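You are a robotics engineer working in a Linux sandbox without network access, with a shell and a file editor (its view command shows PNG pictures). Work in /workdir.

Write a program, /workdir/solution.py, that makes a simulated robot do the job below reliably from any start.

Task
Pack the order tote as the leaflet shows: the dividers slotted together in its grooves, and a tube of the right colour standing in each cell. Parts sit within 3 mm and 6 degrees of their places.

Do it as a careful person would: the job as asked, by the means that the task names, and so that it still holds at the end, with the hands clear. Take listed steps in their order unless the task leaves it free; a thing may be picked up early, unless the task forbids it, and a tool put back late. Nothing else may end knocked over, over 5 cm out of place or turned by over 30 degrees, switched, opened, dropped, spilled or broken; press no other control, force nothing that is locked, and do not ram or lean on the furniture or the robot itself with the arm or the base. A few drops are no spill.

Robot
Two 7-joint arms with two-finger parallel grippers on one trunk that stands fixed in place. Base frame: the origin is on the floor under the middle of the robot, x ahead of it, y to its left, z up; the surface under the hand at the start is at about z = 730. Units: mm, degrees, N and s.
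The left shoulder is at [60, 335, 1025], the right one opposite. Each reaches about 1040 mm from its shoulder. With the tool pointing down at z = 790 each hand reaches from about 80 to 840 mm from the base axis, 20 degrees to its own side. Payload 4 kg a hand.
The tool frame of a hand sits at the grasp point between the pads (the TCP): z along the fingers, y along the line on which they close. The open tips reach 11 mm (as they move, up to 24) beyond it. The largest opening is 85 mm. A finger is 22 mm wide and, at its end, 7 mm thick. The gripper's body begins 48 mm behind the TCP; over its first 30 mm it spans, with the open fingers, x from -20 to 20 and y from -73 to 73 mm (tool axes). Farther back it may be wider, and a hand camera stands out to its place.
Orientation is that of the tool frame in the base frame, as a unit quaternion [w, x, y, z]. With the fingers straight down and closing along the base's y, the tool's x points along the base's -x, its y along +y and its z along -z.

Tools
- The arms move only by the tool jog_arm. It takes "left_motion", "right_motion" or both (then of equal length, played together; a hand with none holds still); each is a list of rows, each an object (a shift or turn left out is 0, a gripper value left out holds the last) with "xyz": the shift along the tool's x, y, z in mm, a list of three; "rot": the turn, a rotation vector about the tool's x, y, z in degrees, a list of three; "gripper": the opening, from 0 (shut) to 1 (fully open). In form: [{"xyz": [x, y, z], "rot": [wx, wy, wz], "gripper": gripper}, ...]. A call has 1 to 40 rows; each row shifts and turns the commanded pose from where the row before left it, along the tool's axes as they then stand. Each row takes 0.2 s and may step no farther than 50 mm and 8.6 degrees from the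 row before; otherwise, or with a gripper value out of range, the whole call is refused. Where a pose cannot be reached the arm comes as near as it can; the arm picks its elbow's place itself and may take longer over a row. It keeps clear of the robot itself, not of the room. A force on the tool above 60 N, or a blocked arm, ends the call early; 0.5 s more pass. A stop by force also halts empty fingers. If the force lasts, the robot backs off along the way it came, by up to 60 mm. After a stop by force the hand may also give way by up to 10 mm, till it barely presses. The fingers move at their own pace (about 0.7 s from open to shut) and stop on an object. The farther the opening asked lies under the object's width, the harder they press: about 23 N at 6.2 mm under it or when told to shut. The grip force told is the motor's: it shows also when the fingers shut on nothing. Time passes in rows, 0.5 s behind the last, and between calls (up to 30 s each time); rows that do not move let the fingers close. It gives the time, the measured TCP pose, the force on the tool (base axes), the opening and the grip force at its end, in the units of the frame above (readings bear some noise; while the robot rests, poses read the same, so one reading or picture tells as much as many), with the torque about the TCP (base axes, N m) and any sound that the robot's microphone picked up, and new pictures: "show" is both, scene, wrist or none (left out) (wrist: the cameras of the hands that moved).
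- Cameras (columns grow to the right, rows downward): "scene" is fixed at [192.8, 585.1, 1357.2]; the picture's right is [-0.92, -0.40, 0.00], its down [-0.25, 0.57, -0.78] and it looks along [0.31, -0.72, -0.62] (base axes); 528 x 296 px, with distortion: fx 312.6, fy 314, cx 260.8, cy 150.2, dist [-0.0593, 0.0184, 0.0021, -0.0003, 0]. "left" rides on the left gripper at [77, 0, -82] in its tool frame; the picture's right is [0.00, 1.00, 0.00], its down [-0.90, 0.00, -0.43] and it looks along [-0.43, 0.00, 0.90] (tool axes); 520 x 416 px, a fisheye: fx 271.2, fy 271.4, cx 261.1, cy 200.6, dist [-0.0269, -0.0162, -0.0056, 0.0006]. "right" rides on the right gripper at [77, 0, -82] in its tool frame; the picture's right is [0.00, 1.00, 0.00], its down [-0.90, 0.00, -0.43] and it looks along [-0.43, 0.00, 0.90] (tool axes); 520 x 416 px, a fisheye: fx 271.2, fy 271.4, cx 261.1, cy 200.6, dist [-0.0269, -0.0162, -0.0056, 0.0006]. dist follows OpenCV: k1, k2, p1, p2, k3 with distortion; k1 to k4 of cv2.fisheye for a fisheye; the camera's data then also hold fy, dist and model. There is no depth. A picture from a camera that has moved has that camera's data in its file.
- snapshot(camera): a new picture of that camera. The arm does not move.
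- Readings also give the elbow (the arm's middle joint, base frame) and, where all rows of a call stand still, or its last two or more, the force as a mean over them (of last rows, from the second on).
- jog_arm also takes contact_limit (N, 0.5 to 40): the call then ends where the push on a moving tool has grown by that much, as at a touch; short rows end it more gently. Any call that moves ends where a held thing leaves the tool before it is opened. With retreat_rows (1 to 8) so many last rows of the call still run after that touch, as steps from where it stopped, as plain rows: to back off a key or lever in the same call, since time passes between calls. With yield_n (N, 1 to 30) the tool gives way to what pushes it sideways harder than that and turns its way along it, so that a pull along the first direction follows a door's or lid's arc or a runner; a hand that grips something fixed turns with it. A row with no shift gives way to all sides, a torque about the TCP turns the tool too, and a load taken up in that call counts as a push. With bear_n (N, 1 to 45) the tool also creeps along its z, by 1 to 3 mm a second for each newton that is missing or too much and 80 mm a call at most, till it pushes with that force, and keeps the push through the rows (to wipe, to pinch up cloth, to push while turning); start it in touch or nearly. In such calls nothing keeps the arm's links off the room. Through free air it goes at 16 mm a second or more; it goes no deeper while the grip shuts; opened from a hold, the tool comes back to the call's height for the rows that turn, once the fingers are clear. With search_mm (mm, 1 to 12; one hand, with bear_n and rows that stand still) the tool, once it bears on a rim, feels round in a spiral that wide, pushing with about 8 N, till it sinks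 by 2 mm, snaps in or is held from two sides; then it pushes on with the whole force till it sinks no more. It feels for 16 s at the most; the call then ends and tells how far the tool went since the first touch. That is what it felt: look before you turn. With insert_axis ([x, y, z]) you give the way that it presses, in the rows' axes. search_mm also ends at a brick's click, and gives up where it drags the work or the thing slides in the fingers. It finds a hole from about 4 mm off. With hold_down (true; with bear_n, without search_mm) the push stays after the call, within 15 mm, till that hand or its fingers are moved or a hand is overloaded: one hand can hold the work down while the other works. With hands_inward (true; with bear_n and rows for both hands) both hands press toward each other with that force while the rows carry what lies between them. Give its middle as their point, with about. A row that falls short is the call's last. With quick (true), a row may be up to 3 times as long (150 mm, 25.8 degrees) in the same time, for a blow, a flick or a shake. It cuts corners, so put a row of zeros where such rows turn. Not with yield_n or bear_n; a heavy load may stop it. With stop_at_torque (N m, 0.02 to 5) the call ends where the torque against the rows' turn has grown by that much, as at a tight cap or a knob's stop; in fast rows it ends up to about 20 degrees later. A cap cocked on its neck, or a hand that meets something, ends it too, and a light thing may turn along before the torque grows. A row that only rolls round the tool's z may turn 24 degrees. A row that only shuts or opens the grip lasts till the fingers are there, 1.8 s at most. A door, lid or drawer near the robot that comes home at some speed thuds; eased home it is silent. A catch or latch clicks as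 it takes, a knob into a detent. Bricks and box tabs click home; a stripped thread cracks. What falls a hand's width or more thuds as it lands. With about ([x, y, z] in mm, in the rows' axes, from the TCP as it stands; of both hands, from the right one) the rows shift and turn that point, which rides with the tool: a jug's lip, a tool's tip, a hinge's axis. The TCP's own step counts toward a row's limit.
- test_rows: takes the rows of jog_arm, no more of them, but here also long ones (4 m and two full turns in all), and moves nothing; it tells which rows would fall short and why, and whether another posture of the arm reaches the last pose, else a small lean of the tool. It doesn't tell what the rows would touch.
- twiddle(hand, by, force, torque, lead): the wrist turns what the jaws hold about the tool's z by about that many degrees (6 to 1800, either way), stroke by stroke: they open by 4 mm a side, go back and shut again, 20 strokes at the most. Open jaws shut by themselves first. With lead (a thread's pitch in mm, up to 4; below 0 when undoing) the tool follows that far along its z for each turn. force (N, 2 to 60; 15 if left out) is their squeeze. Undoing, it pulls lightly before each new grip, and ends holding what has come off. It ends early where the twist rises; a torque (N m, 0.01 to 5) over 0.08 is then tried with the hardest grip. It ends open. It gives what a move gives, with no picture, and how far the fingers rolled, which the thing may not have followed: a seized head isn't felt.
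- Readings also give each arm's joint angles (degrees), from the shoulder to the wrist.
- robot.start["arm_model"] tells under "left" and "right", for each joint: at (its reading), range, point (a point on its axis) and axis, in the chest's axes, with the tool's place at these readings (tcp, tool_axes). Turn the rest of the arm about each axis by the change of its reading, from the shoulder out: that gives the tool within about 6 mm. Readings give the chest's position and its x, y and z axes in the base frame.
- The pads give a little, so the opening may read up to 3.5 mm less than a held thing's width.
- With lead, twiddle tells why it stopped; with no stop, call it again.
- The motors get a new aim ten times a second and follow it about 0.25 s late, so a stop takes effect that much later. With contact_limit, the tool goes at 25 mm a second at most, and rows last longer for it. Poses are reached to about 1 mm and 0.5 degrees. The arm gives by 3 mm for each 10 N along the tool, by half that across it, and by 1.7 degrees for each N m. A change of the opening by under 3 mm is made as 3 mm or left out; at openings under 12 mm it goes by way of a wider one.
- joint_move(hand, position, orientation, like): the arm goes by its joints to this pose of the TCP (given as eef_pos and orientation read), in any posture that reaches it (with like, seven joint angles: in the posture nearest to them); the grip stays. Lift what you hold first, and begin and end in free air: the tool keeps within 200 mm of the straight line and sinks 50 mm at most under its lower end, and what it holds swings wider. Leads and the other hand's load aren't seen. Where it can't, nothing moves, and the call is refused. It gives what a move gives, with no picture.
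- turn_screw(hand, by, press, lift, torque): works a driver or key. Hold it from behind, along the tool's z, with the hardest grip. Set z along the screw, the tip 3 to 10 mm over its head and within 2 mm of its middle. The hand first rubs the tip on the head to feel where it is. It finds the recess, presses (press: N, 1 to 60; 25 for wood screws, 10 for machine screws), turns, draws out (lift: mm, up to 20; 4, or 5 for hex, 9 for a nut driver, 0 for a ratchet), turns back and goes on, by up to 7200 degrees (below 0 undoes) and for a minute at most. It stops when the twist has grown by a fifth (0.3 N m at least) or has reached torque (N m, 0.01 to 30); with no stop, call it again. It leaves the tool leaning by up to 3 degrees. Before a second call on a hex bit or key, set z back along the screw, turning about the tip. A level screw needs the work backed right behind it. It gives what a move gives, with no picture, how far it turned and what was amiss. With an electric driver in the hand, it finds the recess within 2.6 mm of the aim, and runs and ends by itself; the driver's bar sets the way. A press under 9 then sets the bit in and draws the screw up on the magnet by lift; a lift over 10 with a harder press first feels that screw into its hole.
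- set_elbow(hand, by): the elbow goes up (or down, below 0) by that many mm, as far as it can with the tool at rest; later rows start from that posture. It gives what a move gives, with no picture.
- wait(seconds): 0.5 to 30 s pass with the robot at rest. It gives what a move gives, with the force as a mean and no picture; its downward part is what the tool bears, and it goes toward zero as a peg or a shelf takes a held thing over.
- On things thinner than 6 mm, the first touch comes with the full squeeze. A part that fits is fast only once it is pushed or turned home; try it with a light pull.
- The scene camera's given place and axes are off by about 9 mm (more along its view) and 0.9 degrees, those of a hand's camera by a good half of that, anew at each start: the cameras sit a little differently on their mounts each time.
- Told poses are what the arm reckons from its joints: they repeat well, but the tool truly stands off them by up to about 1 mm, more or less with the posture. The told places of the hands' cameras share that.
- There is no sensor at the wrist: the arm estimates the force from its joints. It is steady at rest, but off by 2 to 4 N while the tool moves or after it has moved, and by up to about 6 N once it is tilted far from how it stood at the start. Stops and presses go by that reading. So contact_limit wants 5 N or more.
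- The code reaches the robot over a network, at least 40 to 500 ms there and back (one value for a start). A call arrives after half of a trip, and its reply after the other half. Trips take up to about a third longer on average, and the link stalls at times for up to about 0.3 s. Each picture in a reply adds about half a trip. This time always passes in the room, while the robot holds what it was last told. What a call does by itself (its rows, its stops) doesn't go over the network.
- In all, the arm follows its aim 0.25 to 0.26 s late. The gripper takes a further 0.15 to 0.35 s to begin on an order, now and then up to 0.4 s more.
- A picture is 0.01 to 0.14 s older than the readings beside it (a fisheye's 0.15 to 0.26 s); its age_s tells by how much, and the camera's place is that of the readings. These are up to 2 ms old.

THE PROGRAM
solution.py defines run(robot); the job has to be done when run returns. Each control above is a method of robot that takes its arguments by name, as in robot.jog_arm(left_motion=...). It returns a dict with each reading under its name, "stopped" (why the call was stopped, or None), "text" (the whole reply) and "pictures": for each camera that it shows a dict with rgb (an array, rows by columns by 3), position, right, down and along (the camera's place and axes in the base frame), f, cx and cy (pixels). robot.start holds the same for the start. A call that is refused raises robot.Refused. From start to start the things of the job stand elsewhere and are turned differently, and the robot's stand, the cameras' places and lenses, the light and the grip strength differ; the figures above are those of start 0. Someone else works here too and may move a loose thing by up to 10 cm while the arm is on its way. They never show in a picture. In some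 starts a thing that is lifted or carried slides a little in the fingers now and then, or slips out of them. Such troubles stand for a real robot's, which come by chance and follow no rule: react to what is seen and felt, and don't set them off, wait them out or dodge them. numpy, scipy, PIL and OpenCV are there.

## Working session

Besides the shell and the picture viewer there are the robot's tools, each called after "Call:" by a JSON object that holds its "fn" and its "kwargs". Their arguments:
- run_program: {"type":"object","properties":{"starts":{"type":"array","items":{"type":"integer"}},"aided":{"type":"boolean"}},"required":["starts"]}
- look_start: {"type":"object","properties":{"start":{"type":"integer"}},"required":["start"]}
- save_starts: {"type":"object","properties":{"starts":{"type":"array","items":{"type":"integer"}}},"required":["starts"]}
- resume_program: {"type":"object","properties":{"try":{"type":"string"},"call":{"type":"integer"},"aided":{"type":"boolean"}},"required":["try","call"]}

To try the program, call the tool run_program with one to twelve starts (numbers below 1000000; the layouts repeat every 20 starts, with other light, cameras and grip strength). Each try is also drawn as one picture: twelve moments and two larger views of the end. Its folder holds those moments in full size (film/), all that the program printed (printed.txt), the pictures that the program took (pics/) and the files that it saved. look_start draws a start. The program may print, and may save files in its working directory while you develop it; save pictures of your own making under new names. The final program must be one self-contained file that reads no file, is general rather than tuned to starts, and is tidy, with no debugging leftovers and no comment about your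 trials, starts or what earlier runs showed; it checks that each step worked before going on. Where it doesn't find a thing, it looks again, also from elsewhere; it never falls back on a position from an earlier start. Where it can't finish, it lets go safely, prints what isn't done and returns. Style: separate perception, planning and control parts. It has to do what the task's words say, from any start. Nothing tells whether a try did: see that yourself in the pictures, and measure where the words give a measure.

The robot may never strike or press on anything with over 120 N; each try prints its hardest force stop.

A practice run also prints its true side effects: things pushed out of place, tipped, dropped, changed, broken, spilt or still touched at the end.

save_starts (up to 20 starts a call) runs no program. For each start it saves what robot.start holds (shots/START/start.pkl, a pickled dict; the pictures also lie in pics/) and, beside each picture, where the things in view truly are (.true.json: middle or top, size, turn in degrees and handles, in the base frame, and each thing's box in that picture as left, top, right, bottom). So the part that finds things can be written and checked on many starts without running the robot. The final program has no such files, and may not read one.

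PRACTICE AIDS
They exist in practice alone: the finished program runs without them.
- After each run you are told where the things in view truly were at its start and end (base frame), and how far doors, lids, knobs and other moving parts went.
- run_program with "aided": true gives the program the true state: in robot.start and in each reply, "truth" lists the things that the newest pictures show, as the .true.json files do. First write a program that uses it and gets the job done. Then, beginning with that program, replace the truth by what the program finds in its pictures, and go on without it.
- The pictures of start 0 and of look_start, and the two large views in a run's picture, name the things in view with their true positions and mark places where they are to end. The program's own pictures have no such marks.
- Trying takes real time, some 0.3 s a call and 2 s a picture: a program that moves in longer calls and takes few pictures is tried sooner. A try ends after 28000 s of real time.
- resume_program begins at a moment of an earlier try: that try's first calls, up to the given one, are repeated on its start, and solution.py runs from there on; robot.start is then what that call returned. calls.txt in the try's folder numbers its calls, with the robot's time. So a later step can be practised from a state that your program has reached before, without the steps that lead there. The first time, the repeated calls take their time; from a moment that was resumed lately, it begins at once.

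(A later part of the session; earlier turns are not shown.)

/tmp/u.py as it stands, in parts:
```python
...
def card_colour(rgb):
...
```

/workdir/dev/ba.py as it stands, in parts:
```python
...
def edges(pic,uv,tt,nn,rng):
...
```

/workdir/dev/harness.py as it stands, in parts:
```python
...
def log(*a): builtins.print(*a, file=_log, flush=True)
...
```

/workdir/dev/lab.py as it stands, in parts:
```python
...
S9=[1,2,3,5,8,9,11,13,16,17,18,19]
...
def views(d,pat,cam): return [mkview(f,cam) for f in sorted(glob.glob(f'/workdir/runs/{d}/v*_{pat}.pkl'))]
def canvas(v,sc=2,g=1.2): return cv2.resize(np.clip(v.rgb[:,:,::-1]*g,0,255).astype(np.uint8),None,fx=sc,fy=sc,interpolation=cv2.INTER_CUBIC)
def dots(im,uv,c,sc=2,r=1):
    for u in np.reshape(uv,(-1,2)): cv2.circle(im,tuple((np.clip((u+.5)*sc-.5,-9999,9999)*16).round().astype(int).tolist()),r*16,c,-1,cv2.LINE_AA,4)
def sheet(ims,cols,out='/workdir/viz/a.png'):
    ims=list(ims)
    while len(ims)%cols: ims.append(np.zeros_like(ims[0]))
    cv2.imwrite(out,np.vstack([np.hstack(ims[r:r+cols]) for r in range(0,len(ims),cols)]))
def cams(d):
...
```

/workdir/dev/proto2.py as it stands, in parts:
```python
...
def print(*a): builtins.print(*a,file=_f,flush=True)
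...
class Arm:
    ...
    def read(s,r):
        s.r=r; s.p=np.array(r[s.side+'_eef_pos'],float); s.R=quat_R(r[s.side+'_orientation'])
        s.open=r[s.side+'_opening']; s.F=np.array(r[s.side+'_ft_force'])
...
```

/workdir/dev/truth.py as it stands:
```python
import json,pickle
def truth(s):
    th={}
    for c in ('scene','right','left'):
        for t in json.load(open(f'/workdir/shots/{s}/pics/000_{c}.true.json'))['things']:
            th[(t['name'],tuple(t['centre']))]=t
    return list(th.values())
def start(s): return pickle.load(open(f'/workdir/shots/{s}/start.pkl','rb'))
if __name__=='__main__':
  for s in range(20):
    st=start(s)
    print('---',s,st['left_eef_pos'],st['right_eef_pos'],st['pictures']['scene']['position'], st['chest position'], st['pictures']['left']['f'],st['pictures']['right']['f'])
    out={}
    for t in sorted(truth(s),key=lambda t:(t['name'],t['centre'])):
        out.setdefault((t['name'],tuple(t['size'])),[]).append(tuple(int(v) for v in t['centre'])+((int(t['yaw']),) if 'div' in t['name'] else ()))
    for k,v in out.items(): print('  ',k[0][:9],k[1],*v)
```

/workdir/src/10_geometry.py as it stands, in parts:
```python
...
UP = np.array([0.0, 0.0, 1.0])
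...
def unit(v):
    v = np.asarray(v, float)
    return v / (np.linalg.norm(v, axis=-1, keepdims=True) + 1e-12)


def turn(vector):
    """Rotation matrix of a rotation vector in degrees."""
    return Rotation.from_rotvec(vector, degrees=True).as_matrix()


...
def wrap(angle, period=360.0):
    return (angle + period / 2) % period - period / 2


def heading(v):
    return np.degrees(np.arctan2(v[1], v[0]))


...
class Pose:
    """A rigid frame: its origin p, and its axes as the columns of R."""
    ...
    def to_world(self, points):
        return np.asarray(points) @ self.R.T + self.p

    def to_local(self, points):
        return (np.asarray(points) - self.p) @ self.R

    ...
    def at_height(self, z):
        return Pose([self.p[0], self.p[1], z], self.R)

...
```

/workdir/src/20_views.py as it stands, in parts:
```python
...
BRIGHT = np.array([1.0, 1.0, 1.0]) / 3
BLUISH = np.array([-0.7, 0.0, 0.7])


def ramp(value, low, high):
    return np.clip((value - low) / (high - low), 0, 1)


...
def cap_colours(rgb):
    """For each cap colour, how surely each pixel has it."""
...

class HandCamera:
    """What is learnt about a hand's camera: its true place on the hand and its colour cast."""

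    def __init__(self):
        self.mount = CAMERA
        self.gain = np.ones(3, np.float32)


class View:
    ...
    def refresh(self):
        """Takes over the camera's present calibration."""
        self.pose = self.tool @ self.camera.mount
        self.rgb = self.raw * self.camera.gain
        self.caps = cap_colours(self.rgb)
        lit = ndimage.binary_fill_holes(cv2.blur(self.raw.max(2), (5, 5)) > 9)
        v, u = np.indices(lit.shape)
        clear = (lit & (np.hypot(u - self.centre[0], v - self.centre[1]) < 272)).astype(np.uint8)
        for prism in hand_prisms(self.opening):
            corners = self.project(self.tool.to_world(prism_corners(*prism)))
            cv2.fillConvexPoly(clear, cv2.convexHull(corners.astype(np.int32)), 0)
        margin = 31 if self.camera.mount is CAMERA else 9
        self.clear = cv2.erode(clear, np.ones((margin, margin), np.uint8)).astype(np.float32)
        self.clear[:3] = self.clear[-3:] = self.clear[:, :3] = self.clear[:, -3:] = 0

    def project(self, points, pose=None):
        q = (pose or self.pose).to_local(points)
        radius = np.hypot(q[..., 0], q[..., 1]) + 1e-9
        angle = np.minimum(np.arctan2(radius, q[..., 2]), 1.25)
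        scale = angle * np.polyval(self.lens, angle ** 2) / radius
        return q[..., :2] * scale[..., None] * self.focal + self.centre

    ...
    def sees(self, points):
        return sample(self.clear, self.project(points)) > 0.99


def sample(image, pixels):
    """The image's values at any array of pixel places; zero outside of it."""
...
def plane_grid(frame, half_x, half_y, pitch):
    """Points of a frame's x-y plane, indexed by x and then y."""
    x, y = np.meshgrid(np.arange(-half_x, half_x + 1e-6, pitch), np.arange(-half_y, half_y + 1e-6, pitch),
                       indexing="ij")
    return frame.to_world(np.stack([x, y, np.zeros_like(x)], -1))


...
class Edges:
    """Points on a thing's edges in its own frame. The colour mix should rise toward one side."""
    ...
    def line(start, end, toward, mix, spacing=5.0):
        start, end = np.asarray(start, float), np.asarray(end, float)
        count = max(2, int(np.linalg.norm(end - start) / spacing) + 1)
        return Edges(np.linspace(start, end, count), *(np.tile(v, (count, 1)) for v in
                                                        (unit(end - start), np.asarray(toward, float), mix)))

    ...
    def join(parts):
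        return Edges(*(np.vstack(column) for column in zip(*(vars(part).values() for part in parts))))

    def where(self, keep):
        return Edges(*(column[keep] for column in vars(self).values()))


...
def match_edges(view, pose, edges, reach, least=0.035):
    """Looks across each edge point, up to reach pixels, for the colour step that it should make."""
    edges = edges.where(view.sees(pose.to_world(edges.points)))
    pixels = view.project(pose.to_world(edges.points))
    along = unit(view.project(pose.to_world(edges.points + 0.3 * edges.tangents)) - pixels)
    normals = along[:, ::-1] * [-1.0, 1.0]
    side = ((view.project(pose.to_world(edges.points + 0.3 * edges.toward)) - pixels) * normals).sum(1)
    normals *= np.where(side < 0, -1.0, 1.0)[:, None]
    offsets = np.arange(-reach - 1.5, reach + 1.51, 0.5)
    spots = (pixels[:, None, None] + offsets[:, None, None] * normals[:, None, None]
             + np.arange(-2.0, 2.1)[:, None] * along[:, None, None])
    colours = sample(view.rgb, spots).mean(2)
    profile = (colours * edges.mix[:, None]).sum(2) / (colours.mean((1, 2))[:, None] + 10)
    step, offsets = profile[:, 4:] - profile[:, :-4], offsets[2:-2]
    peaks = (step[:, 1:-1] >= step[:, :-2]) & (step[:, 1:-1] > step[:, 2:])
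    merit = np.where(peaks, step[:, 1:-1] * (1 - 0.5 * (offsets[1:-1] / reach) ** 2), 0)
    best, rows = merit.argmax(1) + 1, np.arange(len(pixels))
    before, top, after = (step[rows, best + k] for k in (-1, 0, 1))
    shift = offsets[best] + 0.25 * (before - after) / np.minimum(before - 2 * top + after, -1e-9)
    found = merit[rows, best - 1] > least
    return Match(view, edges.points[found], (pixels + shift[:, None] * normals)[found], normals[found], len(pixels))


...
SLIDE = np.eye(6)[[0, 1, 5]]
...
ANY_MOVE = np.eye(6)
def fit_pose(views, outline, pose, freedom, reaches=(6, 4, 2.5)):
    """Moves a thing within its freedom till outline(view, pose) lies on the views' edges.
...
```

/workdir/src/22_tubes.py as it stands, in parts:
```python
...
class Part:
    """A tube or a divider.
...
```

View /workdir/viz/a.png

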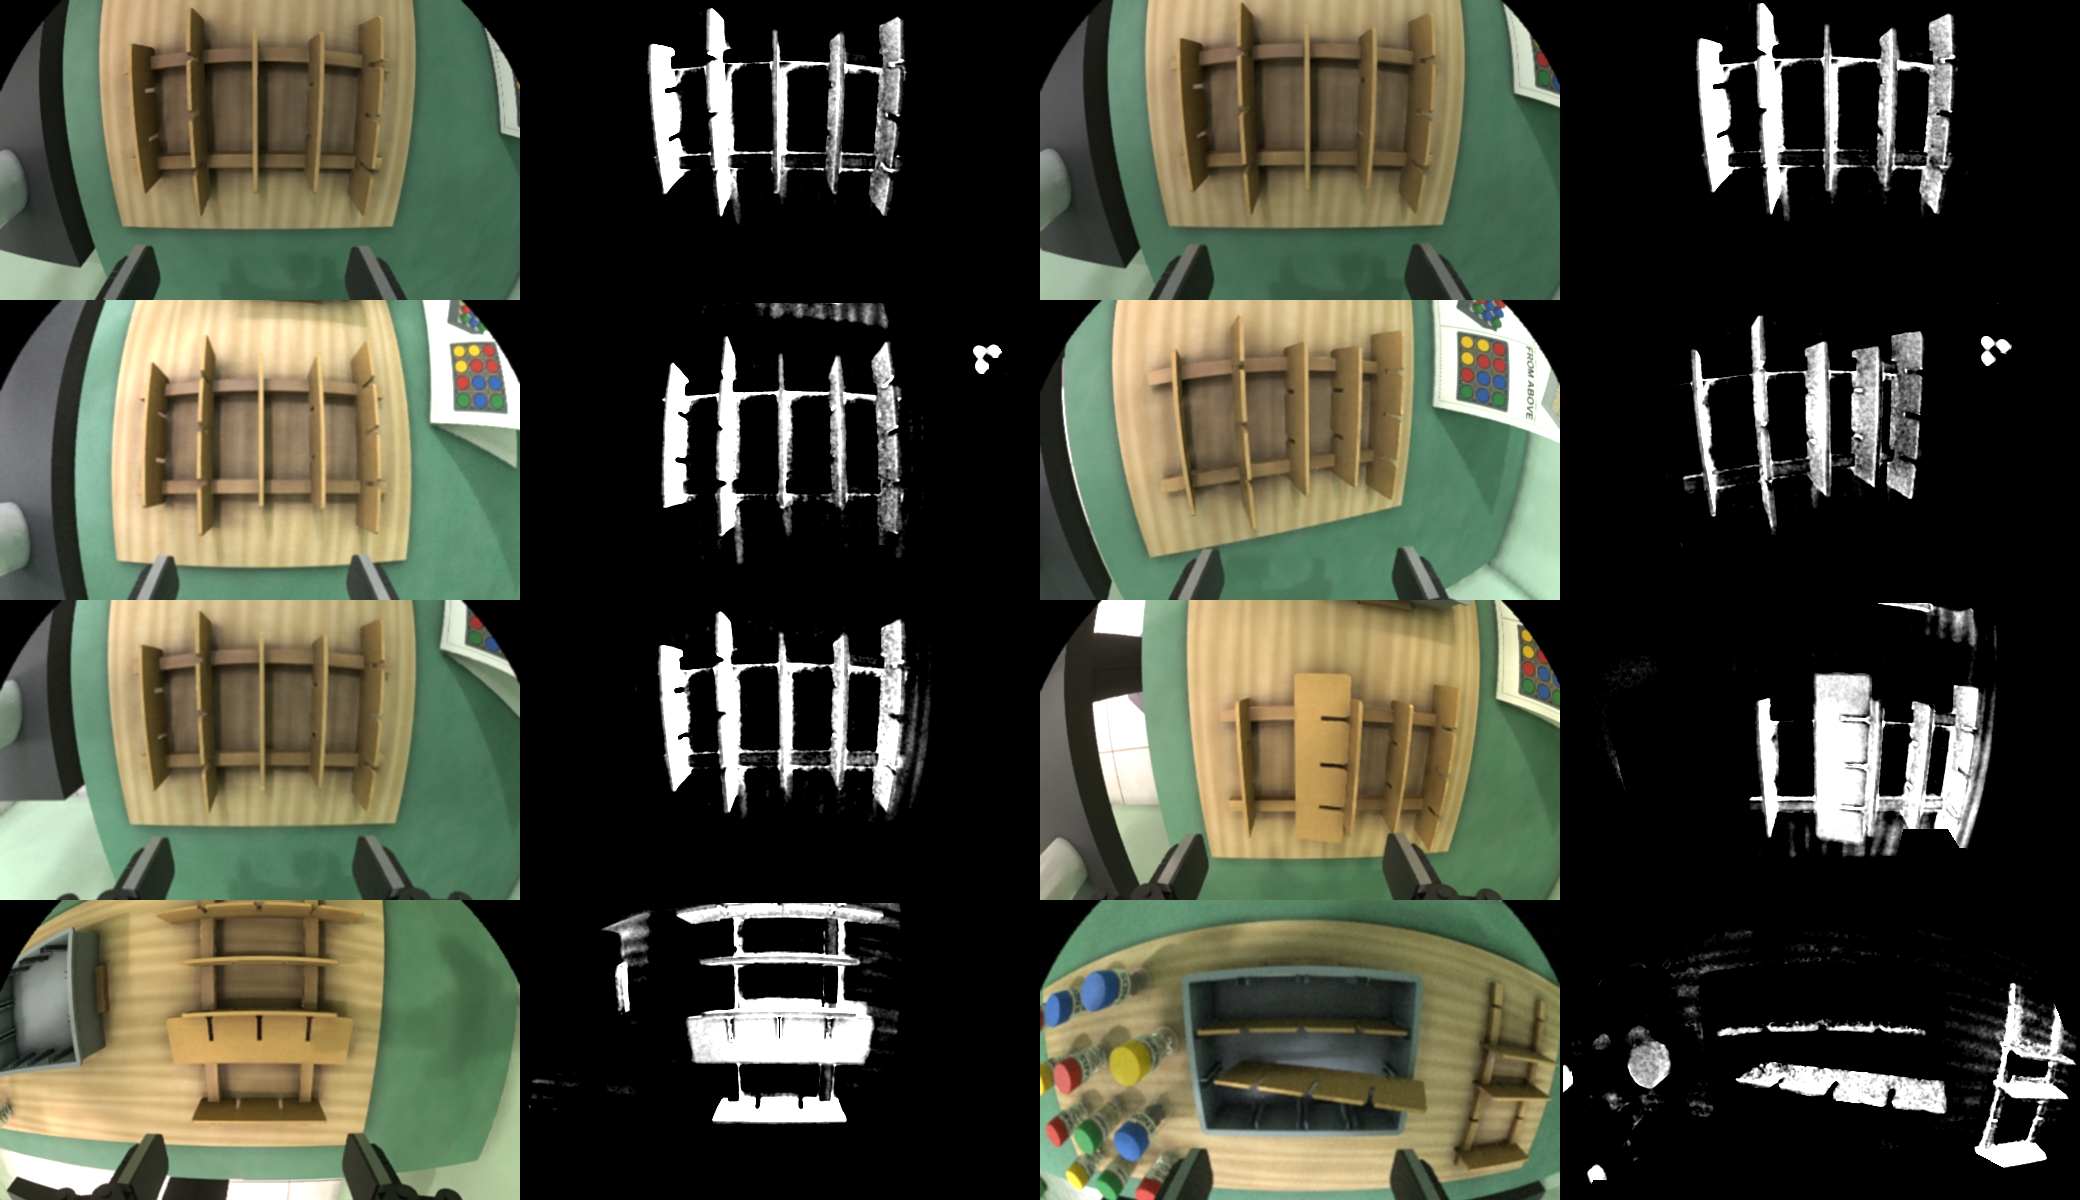

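```bash
cd /workdir; python3 - <<'E'
p='src/20_views.py'; s=open(p).read()
s=s.replace('''BLUISH = np.array([-0.7, 0.0, 0.7])
''','''BLUISH = np.array([-0.7, 0.0, 0.7])
CARD = np.zeros(3)      # in place of a colour mix: go by the view's card map
''')
s=s.replace('''class HandCamera:''','''def card_colour(rgb):
    """How surely each pixel shows a divider: a brown that is more ochre than the wood around it."""
    red, green, blue = np.moveaxis(np.log(cv2.GaussianBlur(rgb, (0, 0), 0.6) + 2), -1, 0)
    warm = red - green
    ochre = green - blue - 0.5 * warm
    brown = ramp(warm, 0.0, 0.07) * ramp(warm, 0.55, 0.45) * ramp(ochre, 0.95, 0.8) * ramp(rgb.max(-1), 14, 22)

    def spread(image):
        return cv2.blur(cv2.blur(image, (71, 71)), (71, 71))

    wood = 0.25
    for _ in range(3):
        plain = brown * (ochre < wood + 0.05) * (ochre > 0.1) + 0.01
        wood = spread(plain * np.clip(ochre, 0.12, 0.36)) / spread(plain)
    return (brown * ramp(ochre - wood, 0.04, 0.13)).astype(np.float32)


class HandCamera:''')
s=s.replace('''        self.caps = cap_colours(self.rgb)
''','''        self.caps, self.card = cap_colours(self.rgb), card_colour(self.rgb)
''')
s=s.replace('''    step, offsets = profile''','''    profile += 0.2 * sample(view.card, spots).mean(2) * ~edges.mix.any(1, keepdims=True)
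    step, offsets = profile''')
open(p,'w').write(s)
E
git mv 2>/dev/null; mv src/23_leaflet.py src/24_leaflet.py
cat > src/23_dividers.py <<'E'
# ----------------------------------------------------------------------------------------------
# Perception: dividers
# ----------------------------------------------------------------------------------------------


def in_sight(view, points, tote):
    """Which points a view shows, with neither the hand nor a wall of the tote in the way."""
    eye, local = tote.to_local(view.pose.p), tote.to_local(points)
    at_rim = eye[:2] + (local[..., :2] - eye[:2]) * (eye[2] / (eye[2] - local[..., 2:]))
    inside, enters = (np.abs(local[..., :2]) < TOTE_OUTER).all(-1), (np.abs(at_rim) < TOTE_INNER).all(-1)
    passes = (np.abs(at_rim) > TOTE_OUTER).any(-1)
    return view.sees(points) & ((local[..., 2] > 0) | np.where(inside, enters, passes))


def plate_corners(kind):
    half = DIVIDER_LENGTH[kind] / 2
    return np.array([[-half, 0, 0], [half, 0, 0], [half, 0, -DIVIDER_HEIGHT], [-half, 0, -DIVIDER_HEIGHT]])


def plate_border(kind, spacing):
    """A divider's border, each point with the way into the plate."""
    corners = plate_corners(kind)
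    ways = unit(np.roll(corners, -1, 0) - corners)
    return Edges.join(Edges.line(corners[k - 1] + 4 * ways[k - 1], corners[k] - 4 * ways[k - 1], ways[k], CARD, spacing)
                      for k in range(4))


def plate_outline(kind, tote):
    """The outline function of a divider: its silhouette."""
    border = plate_border(kind, 4.0)

    def outline(view, pose):
        sights = unit(border.points - pose.to_local(view.pose.p))
        across = unit(np.cross(border.tangents, sights))
        depth = (across * border.toward).sum(1, keepdims=True)
        across *= np.where(depth < 0, -1, 1)
        points = border.points - np.sign(across) * [0, DIVIDER_THICKNESS / 2, 0]
        distinct = (np.abs(depth[:, 0]) > 0.12) | (border.toward[:, 0] == 0)
        keep = distinct & in_sight(view, pose.to_world(points), tote)
        return Edges(points, border.tangents, across, border.mix).where(keep)

    return outline


def plate_merit(views, taken, tote, kind, middles, turns, margin):
    """For many poses of a divider: how well there is card inside its border and none outside of it."""
    border = plate_border(kind, 13.0)
    points, tangents, inward = (np.einsum("nij,kj->nki", turns, v) for v in
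                                (border.points + DIVIDER_HEIGHT / 2 * UP, border.tangents, border.toward))
    points += middles[:, None]
    ends = border.toward[:, :1] != 0
    total, weight = 0.0, 0.0
    for view, known in zip(views, taken):
        across = unit(np.cross(tangents, points - view.pose.p))
        across *= np.where((across * inward).sum(-1, keepdims=True) < 0, -1, 1)
        inner = view.project(points + margin * inward)
        outer = view.project(points - (margin + 1.5) * np.where(ends, inward, across))
        seen = in_sight(view, points, tote) * (1 - 0.8 * sample(known, inner))
        beyond = sample(view.card, outer) * (1 - 0.6 * sample(known, outer))
        total += (seen * sample(view.card, inner) * (1 - beyond)).sum(1)
        weight += seen.sum(1)
    return total / np.maximum(weight, 0.5 * len(views) * len(border.points))


def search_plate(views, taken, tote, kind, middle, yaw, floor):
    """The best pose for a divider about a place and heading, by ever finer random trials."""
    chance, count = np.random.default_rng(0), 500
    middles = middle + chance.normal(size=(count, 3)) * [14, 6, 8] @ turn(yaw * UP).T
    turns = turn(yaw * UP) @ turn(chance.normal(size=(count, 1)) * [0, 8, 0]) @ turn(
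        chance.uniform(-90, 90, (count, 1)) * [1, 0, 0])
    corners = plate_corners(kind) + DIVIDER_HEIGHT / 2 * UP
    for size in 0.75 ** np.arange(9):
        sunk = np.maximum(floor - 2 - middles[:, 2] - (turns[:, 2] @ corners.T).min(1), 0)
        merit = plate_merit(views, taken, tote, kind, middles, turns, 1.5 + 5 * size) - 0.02 * sunk
        order = np.argsort(-merit)[:25]
        best = Part(kind, Pose(middles[order[0]], turns[order[0]]) @ Pose(DIVIDER_HEIGHT / 2 * UP), merit[order[0]])
        parents = np.tile(order, 10)
        jitter = size * chance.normal(size=(len(parents), 6)) * (np.arange(len(parents)) >= len(order))[:, None]
        middles = middles[parents] + np.einsum("nij,nj->ni", turns[parents], jitter[:, :3] * [7, 4, 5])
        turns = turns[parents] @ turn(jitter[:, 3:] * [12, 4, 3])
    return best


def slot_contrast(views, divider):
    """How clearly the slots show where they belong: in a long divider's top edge, in a short one's bottom edge."""
    places, depths = ((-PITCH, 0, PITCH), (6, 18)) if divider.kind == "long" else ((-PITCH / 2, PITCH / 2), (30, 42))
    points = np.array([[[(x + aside, 0, -z) for aside in (-6, 0, 6)] for z in np.linspace(*depths, 6)] for x in places])
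    points, contrast = divider.pose.to_world(points), 0.0
    for view in views:
        shade = np.log(sample(view.rgb, view.project(points)) + 5).mean(1)
        dips = np.minimum(np.abs(shade[:, 1] - shade[:, 0]).max(1), np.abs(shade[:, 1] - shade[:, 2]).max(1))
        contrast += np.minimum(dips, 0.3) @ view.sees(points).all((1, 2))
    return contrast


def refit_divider(views, divider, tote, freedom=ANY_MOVE):
    pose, support = fit_pose(views, plate_outline(divider.kind, tote), divider.pose, freedom, (4, 3, 2.5))
    return Part(divider.kind, pose, support)


def settled_divider(views, divider, tote, floors):
    """Fits a roughly placed divider, tells its top edge, and stands it on a floor if it is about upright there."""
    divider = refit_divider(views, divider, tote)
    flipped = divider.at(divider.pose @ Pose(-DIVIDER_HEIGHT * UP, turn([180, 0, 0])))
    divider = max(divider, flipped, key=lambda way: slot_contrast(views, way) + 0.05 * way.pose.R[2, 2])
    top = min(np.array(floors) + DIVIDER_HEIGHT, key=lambda z: abs(z - divider.pose.p[2]))
    if divider.tilt < 4 and abs(top - divider.pose.p[2]) < 3:
        upright = Pose(divider.pose.p, turn(heading(divider.pose.R[:, 0]) * UP)).at_height(top)
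        return refit_divider(views, divider.at(upright), tote, SLIDE)
    return divider


def silhouettes(view, dividers):
    image = np.zeros(view.card.shape, np.uint8)
    for divider in dividers:
        corners = plate_corners(divider.kind)
        pixels = view.project(divider.pose.to_world(np.vstack(np.linspace(corners, np.roll(corners, -1, 0), 8, False, axis=1))))
        cv2.fillPoly(image, [pixels.round().astype(np.int32)], 1)
    return cv2.dilate(image, np.ones((9, 9), np.uint8)).astype(np.float32)


def find_dividers(views, tote, floors, middle, span, known, kinds):
    """The dividers within span of a point, other than the known ones. kinds lists those that there may be."""
    pitch, kinds, found = 3.0, list(kinds), []
    space = plane_grid(Pose(middle).at_height(min(floors)), span + 60, span + 60, pitch)[:, :, None] \
        + np.arange(1.5, 100, 6)[:, None] * UP
    pixels, seen = [view.project(space) for view in views], np.array([in_sight(view, space, tote) for view in views])
    hull = np.where(seen, [sample(view.card, at) for view, at in zip(views, pixels)], 1).min(0) * (seen.sum(0) >= 3)
    yaws, bars = np.arange(0, 180, 7.5), []
    for yaw in yaws:
        offsets = np.abs(plane_grid(Pose([0, 0, 0]), 54, 54, pitch) @ turn(yaw * UP))
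        bars.append((offsets[..., 0] < 52) * ramp(offsets[..., 1], 7, 2))
    for _ in range(len(kinds) + 3):
        taken = [silhouettes(view, known + found) for view in views]
        fresh = hull * ((seen * [1 - sample(image, at) for image, at in zip(taken, pixels)]).sum(0) > 1.5)
        plan = np.minimum(fresh.sum(2), 6)
        ridges = np.array([cv2.filter2D(plan, -1, bar / bar.sum(), borderType=cv2.BORDER_CONSTANT) for bar in bars])
        k, i, j = np.unravel_index(ridges.argmax(), ridges.shape)
        if ridges[k, i, j] < 0.6 or not kinds:
            break
        offsets = np.abs((space[:, :, 0] - space[i, j, 0]) @ turn(yaws[k] * UP))
        ridge = (offsets[..., 0] < 70) & (offsets[..., 1] < 8)
        seed = np.average(space[ridge].reshape(-1, 3), 0, fresh[ridge].ravel())
        guess = max((search_plate(views, taken, tote, kind, seed, yaws[k], min(floors)) for kind in sorted(set(kinds))),
                    key=lambda guess: guess.merit)
        hull[ridge] = 0
        if guess.merit > 0.45:
            found.append(settled_divider(views, guess, tote, floors))
            found[-1].merit = guess.merit
            kinds.remove(guess.kind)
    return found


E
cat > dev/t_div.py <<'E'
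exec(open('/workdir/dev/lab.py').read())
from truth import truth
ims=[]
for s in (S9 if len(sys.argv)<2 else map(int,sys.argv[1:])):
    d=f'009_start{s}'; c=cams(d)['r']; vs=views(d,'r_rack',c); t0=time.time(); T=c.tote
    vs=vs[1:] if len(vs)>4 else vs
    fl=[730,T.p[2]-54,T.p[2]-50]
    F=find_dividers(vs,T,fl,T.p+[0,-230,0],150,[],['long']*2+['short']*3)
    tr=[t for t in truth(s) if 'div' in t['name']]
    out=[]
    for f in sorted(F,key=lambda f:f.pose.p[0]):
        t=min(tr,key=lambda t:np.linalg.norm(f.middle-t['centre']))
        out.append('%s%s m%.2f %s t%.0f y%.1f'%(f.kind[0],'' if f.kind in t['name'] or max(t['size'])==DIVIDER_LENGTH[f.kind] else '!!',f.merit,(f.middle-t['centre']).round(1),f.tilt,wrap(heading(f.pose.R[:,0])-90,180)))
    print(s,len(vs),'%.1fs'%(time.time()-t0),' | '.join(out))
E
python3 dev/t_div.py
```

```text
1 4 1.6s s m0.85 [ 1.5  0.3 -0.5] t0 y0.0 | s!! m0.69 [  2.7 -19.1  -3.5] t174 y-0.1 | s m0.62 [ 3.8 -0.7 -4.5] t9 y0.3 | l m0.57 [ 0.7 -0.7 -4.3] t5 y0.1
2 4 1.4s s m0.82 [ 1.6 -0.4  0. ] t0 y0.6 | l m0.64 [ 1.7 -0.4  0. ] t0 y0.4 | s m0.54 [ 4.3  0.7 -4.8] t10 y0.3 | s m0.53 [ 2.2 -0.8 -4. ] t2 y1.3
3 4 1.5s s m0.86 [ 1.9  0.7 -0.3] t0 y-0.7 | s!! m0.67 [  4.3 -18.2  -0.4] t5 y-0.3 | s m0.52 [ 4.1  0.  -4.3] t9 y0.1
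5 5 1.7s s m0.81 [ 0.5 -0.1 -3.4] t1 y-0.1 | s!! m0.70 [  4.3 -19.6  -3.1] t173 y0.6 | s m0.57 [ 4.7 -1.3 -1.4] t11 y0.1 | l m0.67 [ 1.   0.4 -1.3] t5 y-0.3
8 4 1.4s s m0.81 [ 0.9  0.1 -0.5] t0 y0.5 | l m0.63 [ 1.3 -0.1 -0.5] t0 y0.5 | s m0.56 [4.3 0.8 0.5] t10 y0.7 | s m0.56 [ 1.2 -0.3 -0.5] t0 y0.6 | l m0.57 [-0.  -0.5 -1.9] t5 y0.3
9 4 1.4s s m0.85 [ 0.1  0.1 -3.1] t1 y-0.1 | l m0.70 [ 1.8  2.1 -0. ] t0 y0.8 | s m0.57 [ 4.1 -0.3 -3.1] t9 y0.5 | s m0.60 [ 1.  -1.4 -0. ] t0 y0.4 | l m0.57 [ 3.2 -0.3 -8.4] t5 y1.4
11 4 1.5s s m0.78 [ 1.3 -1.3  0.1] t0 y0.2 | l m0.62 [ 1.6 -0.8  0.1] t0 y0.2 | s m0.57 [ 1.6 -1.3  0.1] t0 y1.1 | s m0.63 [ 1.2 -1.4  0.1] t0 y0.5 | l m0.66 [-2.  -1.2  0.1] t0 y0.2
13 4 1.4s s m0.81 [ 0.9 -0.3 -0.2] t0 y0.1 | l m0.68 [ 1.6 -0.6 -0.2] t0 y0.4 | s m0.53 [ 3.9  0.9 -4.1] t10 y0.0 | s m0.54 [ 2.1 -0.5 -4.9] t3 y1.3 | l m0.47 [ 1.8 -0.7 -3.9] t4 y0.9
16 4 1.5s s m0.79 [ 1.1 -0.5 -0.3] t0 y-0.0 | l m0.68 [ 1.  -0.1 -0.3] t0 y0.3 | s m0.59 [ 0.5 -0.3 -0.3] t0 y0.2 | s m0.64 [ 0.3 -0.6  3.7] t0 y-0.1 | l m0.68 [-0.2 -0.6 -1. ] t5 y0.3
17 4 1.5s s m0.83 [-0.2 -0.3  0.7] t0 y0.2 | l m0.65 [-0.1  0.4  0.7] t0 y0.0 | s m0.54 [-0.3 -0.2  0.7] t0 y0.3 | s m0.61 [-0.  -0.6 -3.7] t2 y0.3 | l m0.59 [-0.4 -0.6 -1.4] t6 y-0.1
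18 4 1.5s s m0.82 [-0.5 -0.3 -0.1] t0 y-0.1 | l m0.71 [-0.2  0.  -0.1] t0 y0.4 | s m0.60 [-0.9  0.5 -0.1] t0 y0.7 | s m0.64 [-0.1  0.4 -0.1] t0 y0.2 | l m0.59 [-0.4  0.3 -2.6] t4 y0.2
19 4 1.4s s m0.81 [ 1.2 -0.9  0. ] t0 y0.5 | l m0.64 [ 1.4 -1.1  0. ] t0 y0.3 | s m0.53 [ 4.2  0.5 -4.6] t9 y0.6 | s m0.59 [ 0.8 -0.9 -3.1] t3 y0.6 | l m0.54 [ 0.6 -0.7 -1.7] t5 y0.3
```

```bash
cd /workdir; cat > /tmp/u.py <<'E'
exec(open('/workdir/dev/lab.py').read())
from truth import truth
s=3; d=f'009_start{s}'; c=cams(d)['r']; vs=views(d,'r_rack',c); T=c.tote
tr=[t for t in truth(s) if 'div' in t['name']]
ims=[];ims2=[]
for v in vs:
    im=canvas(v,2,1.1); im2=cv2.cvtColor(cv2.resize((v.card*200).astype(np.uint8),None,fx=2,fy=2),cv2.COLOR_GRAY2BGR)
    for t in tr:
        k='long' if max(t['size'])>150 else 'short'
        P=Pose(np.array(t['centre'])+[0,0,24],turn([0,0,90])); e=plate_outline(k,T)(v,P)
        dots(im2,v.project(P.to_world(e.points)),(0,0,255))
    ims.append(im[:520,200:860]); ims2.append(im2[:520,200:860])
sheet(ims[:3]+ims2[:3],3)
E
rm -f viz/a.png; python3 /tmp/u.py
```

```text
(no output)
```

View /workdir/viz/a.png

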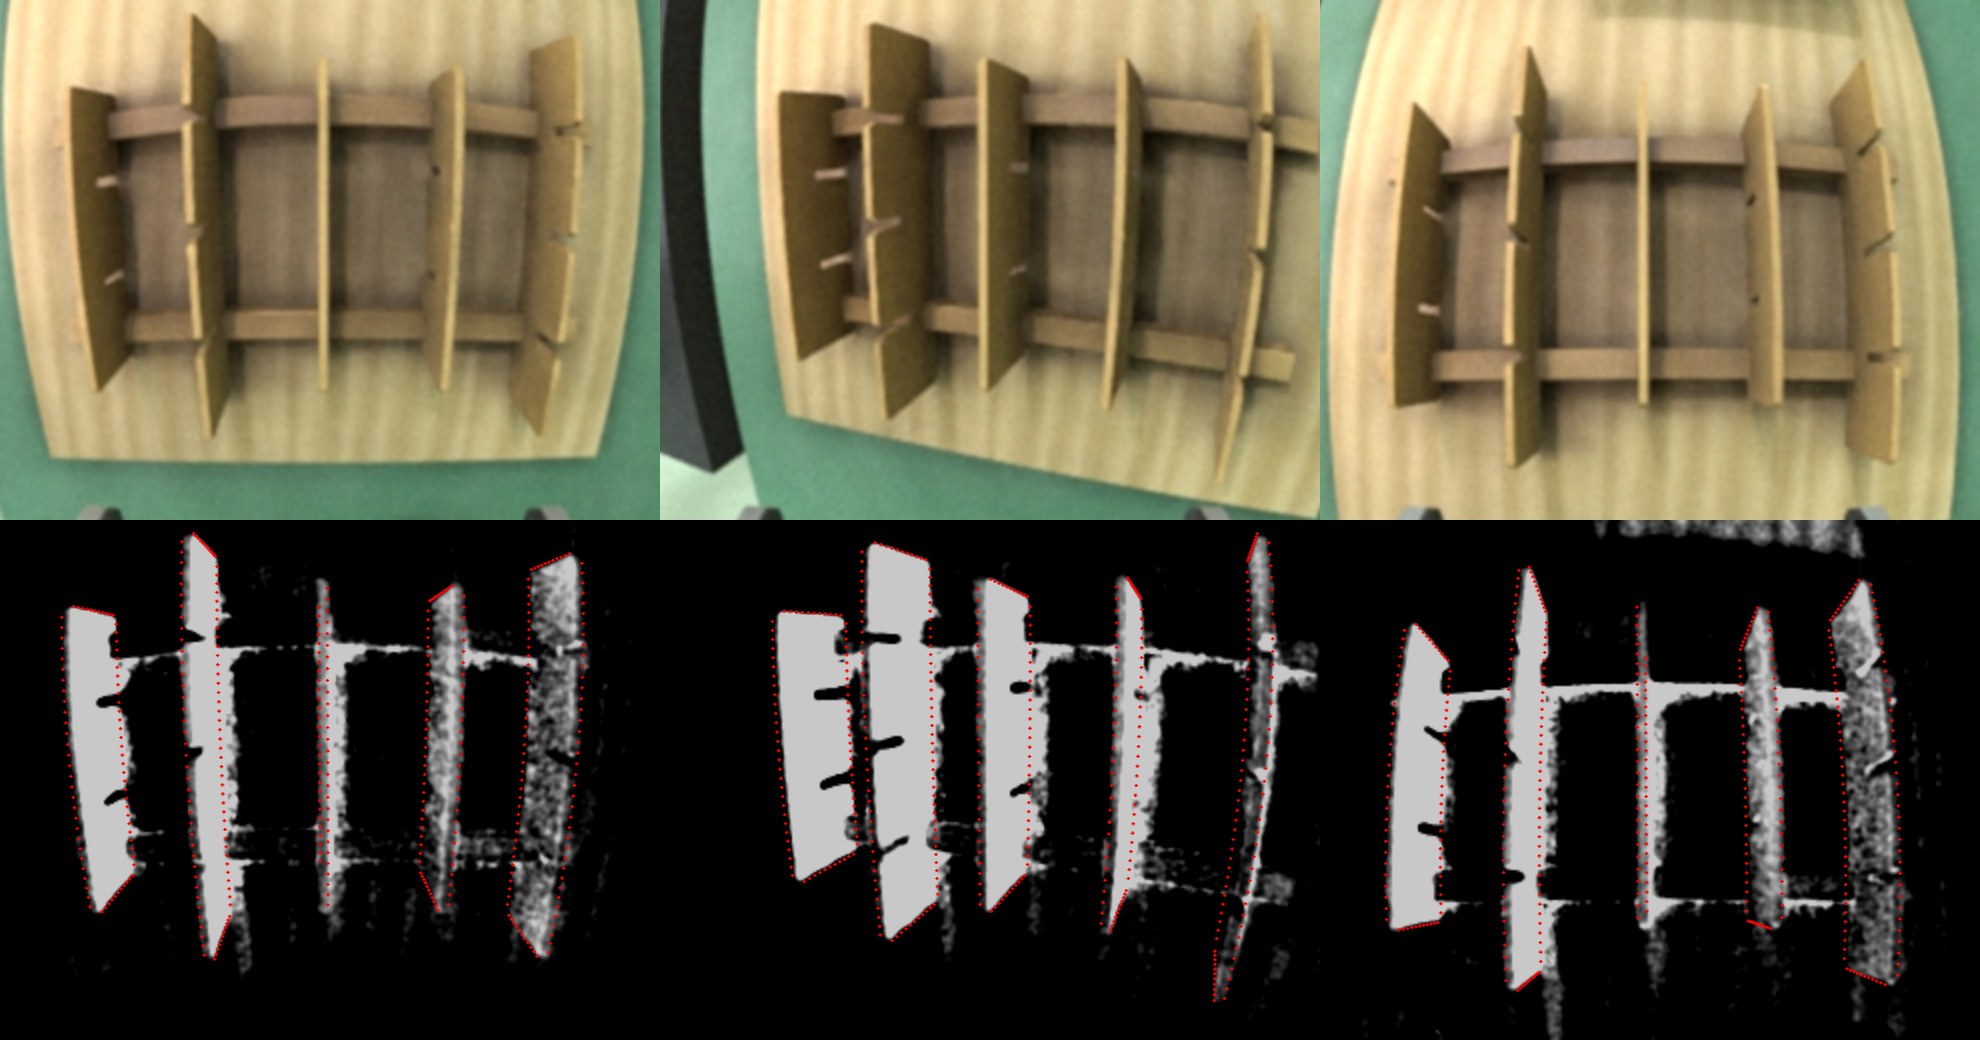

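```bash
cd /workdir; cat > /tmp/u.py <<'E'
exec(open('/workdir/dev/lab.py').read())
from truth import truth
from collections import defaultdict
panels=[]
for s in (1,3,13,18):
    d=f'009_start{s}'; c=cams(d)['r']; vs=views(d,'r_rack',c); T=c.tote
    tr=[t for t in truth(s) if 'div' in t['name']]; K=np.mean([t['centre'] for t in tr],0)
    cls=defaultdict(list)
    for v in vs:
        parts=[Part('long' if max(t['size'])>150 else 'short',Pose(np.array(t['centre'])+[0,0,24],turn([0,0,90]))) for t in tr]
        sil=silhouettes(v,parts); L=np.log(cv2.GaussianBlur(v.rgb,(0,0),0.6)+2)
        for p in parts:
            side=np.sign(v.pose.p[0]-p.pose.p[0]); ang=abs(v.pose.p[0]-p.pose.p[0])/(v.pose.p[2]-770)
            ys=np.array([-55,-52,-32,-30,-10,10,30,32,52,55])
            cls['top'].append(sample(L,v.project(p.pose.p+np.c_[0*ys,ys,0*ys])))
            if ang>0.2:
                for z in (16,22): cls['lit' if side<0 else 'shade'].append(sample(L,v.project(p.pose.p+np.c_[0*ys+1.5*side,ys,0*ys-z])))
        g=plane_grid(Pose([K[0],K[1],739]),110,110,2).reshape(-1,3); px=v.project(g); ok=(sample(sil,px)==0)&v.sees(g)
        rail=(np.abs(np.abs(g[:,1]-K[1])-41)<13)
        cls['board'].append(sample(L,px[ok&~rail])[::3])
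        g=np.array([[K[0]+x,K[1]+y,751] for x in range(-95,96,3) for y in (-40,40)]); px=v.project(g)
        cls['rail'].append(sample(L,px[sample(sil,px)==0]))
    for fy in (lambda l:l.mean(1), lambda l:(l[:,0]-l[:,1])*8+2):
        im=np.full((450,480,3),255,np.uint8)
        for k,col in (('board',(160,160,160)),('rail',(255,0,255)),('top',(0,180,0)),('lit',(0,0,255)),('shade',(255,0,0))):
            l=np.vstack(cls[k]); dots(im,np.c_[(l[:,1]-l[:,2])*500,450-(fy(l)-2)*120],col,1,1)
        for x in range(10): cv2.line(im,(x*50,440),(x*50,450),(0,0,0))
        panels.append(im)
sheet(panels[0::2]+panels[1::2],4)
E
rm -f viz/a.png; python3 /tmp/u.py
```

```text
(no output)
```

View /workdir/viz/a.png

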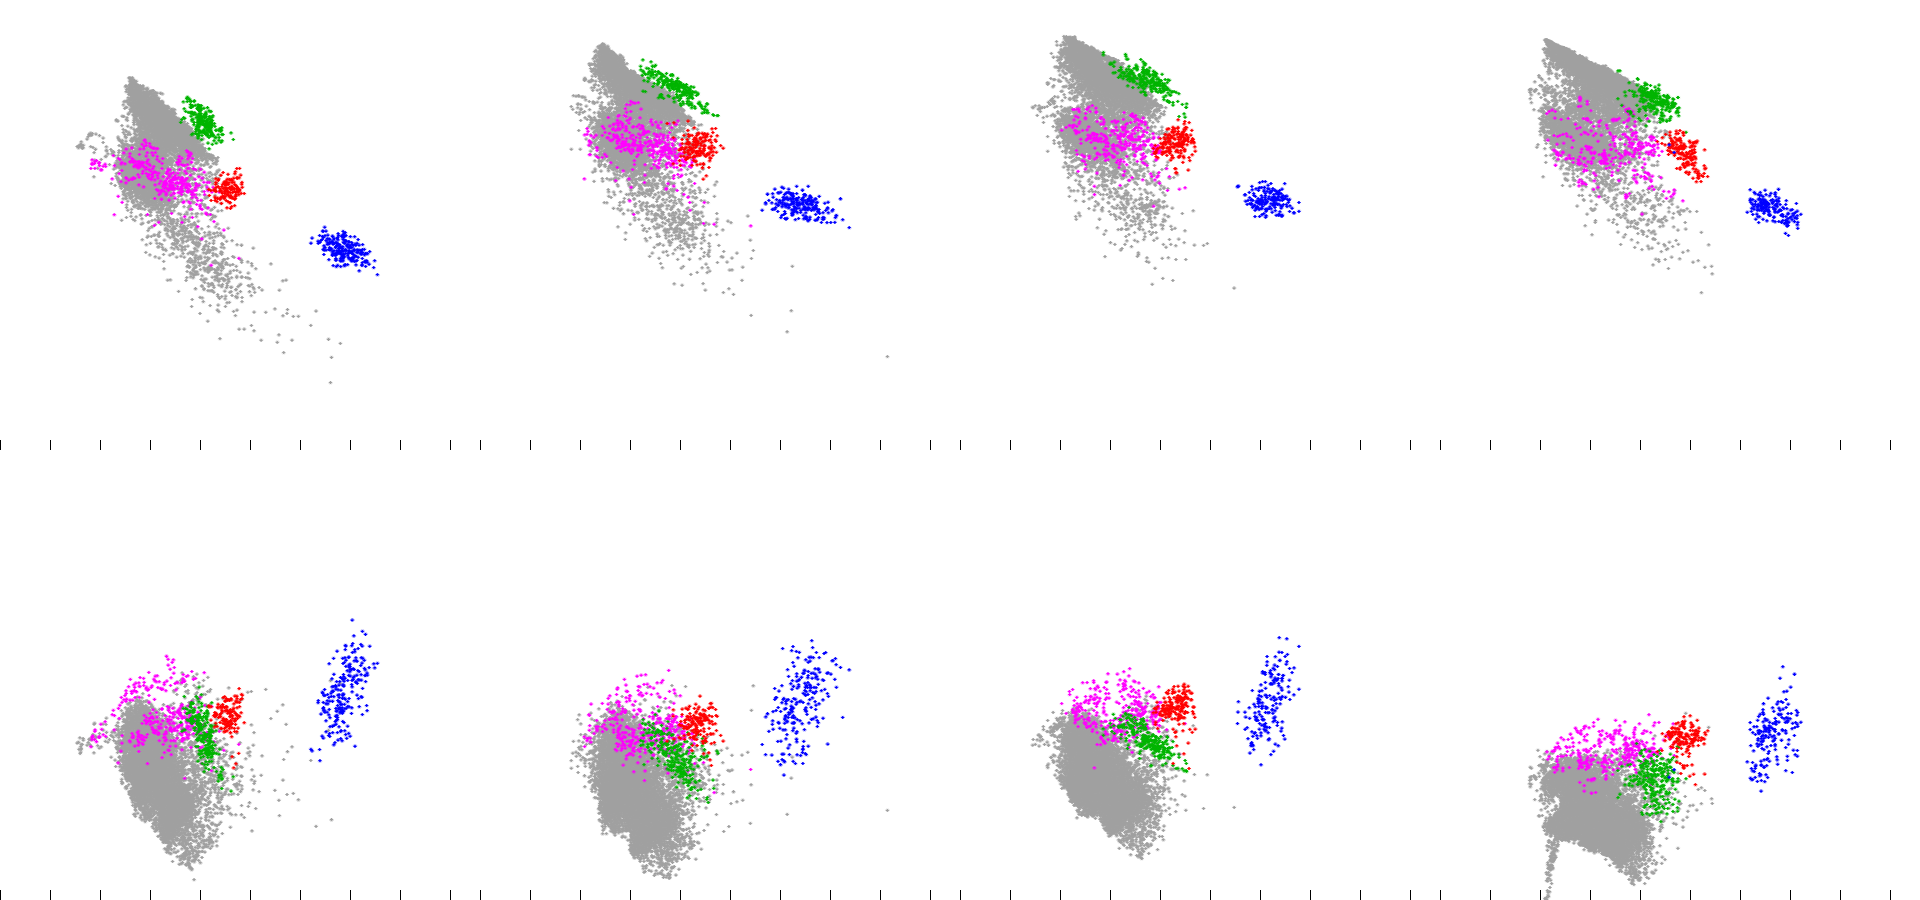

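```bash
cd /workdir; cat > /tmp/u.py <<'E'
exec(open('/workdir/dev/lab.py').read())
from truth import truth
data=[]
for s in (1,3,5,9,13,17,18,19):
    d=f'009_start{s}'; c=cams(d)['r']; vs=views(d,'r_rack',c); T=c.tote
    tr=[t for t in truth(s) if 'div' in t['name']]; K=np.mean([t['centre'] for t in tr],0)
    parts=[Part('long' if max(t['size'])>150 else 'short',Pose(np.array(t['centre'])+[0,0,24],turn([0,0,90]))) for t in tr]
    for v in vs[-3:]:
        sil=silhouettes(v,parts); core=cv2.erode(sil,np.ones((11,11)))>0; band=(cv2.dilate(sil,np.ones((15,15)))>0)&(sil==0)
        g=plane_grid(Pose([K[0],K[1],739]),115,110,1).reshape(-1,3); px=v.project(g).round().astype(int); B=np.zeros(sil.shape,np.uint8); ok=(px>=0).all(1)&(px[:,0]<520)&(px[:,1]<416); B[px[ok,1],px[ok,0]]=1; B=cv2.dilate(B,np.ones((3,3)))>0
        L=np.log(cv2.GaussianBlur(v.rgb,(0,0),0.7)+2)
        lit=core&(L[...,1]-L[...,2]<0.56)
        data.append((L,v.rgb.max(-1),lit&(v.clear>0),band&B&(v.clear>0),B&(sil==0)&(v.clear>0)))
def card(L,mx,kw,kl,win,up):
    red,green,blue=np.moveaxis(L,-1,0); warm=red-green
    o=green-blue+kw*warm+kl*green
    brown=ramp(warm,0.0,0.07)*ramp(warm,0.55,0.45)*ramp(mx,14,22)*(green-blue>0.15)
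    sm=lambda a:cv2.resize(cv2.blur(cv2.blur(cv2.resize(a,None,fx=.25,fy=.25,interpolation=cv2.INTER_AREA),(win,win)),(win,win)),a.shape[::-1])
    wood=9
    for _ in range(3):
        plain=(brown*(o<wood+up)+1e-4).astype(np.float32); wood=sm(plain*o)/sm(plain)
    return o-wood
for kw,kl,win,up in itertools.product((-0.5,0,0.4,0.8),(0,0.06,0.12),(17,31),(0.05,)):
    a=[];b=[];c=[]
    for L,mx,lit,band,rest in data:
        f=card(L,mx,kw,kl,win,up); a.append(f[lit]); b.append(f[band]); c.append(f[rest])
    a,b,c=map(np.concatenate,(a,b,c)); ths=np.arange(0.01,0.15,0.005); e=[(a<t).mean()+(b>t).mean()+(c>t).mean() for t in ths]; t=ths[np.argmin(e)]
    print(kw,kl,win,up,'th %.3f miss %.3f band %.3f rest %.3f  med %.3f'%(t,(a<t).mean(),(b>t).mean(),(c>t).mean(),np.median(a)))
E
python3 /tmp/u.py
```

```text
-0.5 0 17 0.05 th 0.045 miss 0.126 band 0.183 rest 0.107  med 0.089
-0.5 0 31 0.05 th 0.065 miss 0.098 band 0.162 rest 0.094  med 0.103
-0.5 0.06 17 0.05 th 0.040 miss 0.191 band 0.157 rest 0.097  med 0.075
-0.5 0.06 31 0.05 th 0.055 miss 0.157 band 0.157 rest 0.117  med 0.091
-0.5 0.12 17 0.05 th 0.045 miss 0.327 band 0.112 rest 0.078  med 0.066
-0.5 0.12 31 0.05 th 0.060 miss 0.273 band 0.148 rest 0.152  med 0.088
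0 0 17 0.05 th 0.080 miss 0.088 band 0.128 rest 0.071  med 0.131
0 0 31 0.05 th 0.095 miss 0.077 band 0.107 rest 0.059  med 0.142
0 0.06 17 0.05 th 0.065 miss 0.111 band 0.105 rest 0.062  med 0.116
0 0.06 31 0.05 th 0.080 miss 0.089 band 0.086 rest 0.052  med 0.127
0 0.12 17 0.05 th 0.055 miss 0.158 band 0.085 rest 0.055  med 0.104
0 0.12 31 0.05 th 0.070 miss 0.155 band 0.085 rest 0.065  med 0.117
0.4 0 17 0.05 th 0.110 miss 0.075 band 0.096 rest 0.056  med 0.164
0.4 0 31 0.05 th 0.115 miss 0.069 band 0.091 rest 0.054  med 0.173
0.4 0.06 17 0.05 th 0.090 miss 0.075 band 0.085 rest 0.054  med 0.149
0.4 0.06 31 0.05 th 0.100 miss 0.063 band 0.071 rest 0.045  med 0.156
0.4 0.12 17 0.05 th 0.070 miss 0.088 band 0.084 rest 0.057  med 0.136
0.4 0.12 31 0.05 th 0.080 miss 0.073 band 0.074 rest 0.051  med 0.145
0.8 0 17 0.05 th 0.130 miss 0.069 band 0.089 rest 0.055  med 0.197
0.8 0 31 0.05 th 0.135 miss 0.068 band 0.087 rest 0.054  med 0.205
0.8 0.06 17 0.05 th 0.120 miss 0.065 band 0.072 rest 0.047  med 0.181
0.8 0.06 31 0.05 th 0.125 miss 0.063 band 0.067 rest 0.044  med 0.187
0.8 0.12 17 0.05 th 0.095 miss 0.064 band 0.080 rest 0.056  med 0.169
0.8 0.12 31 0.05 th 0.105 miss 0.065 band 0.068 rest 0.047  med 0.174
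```

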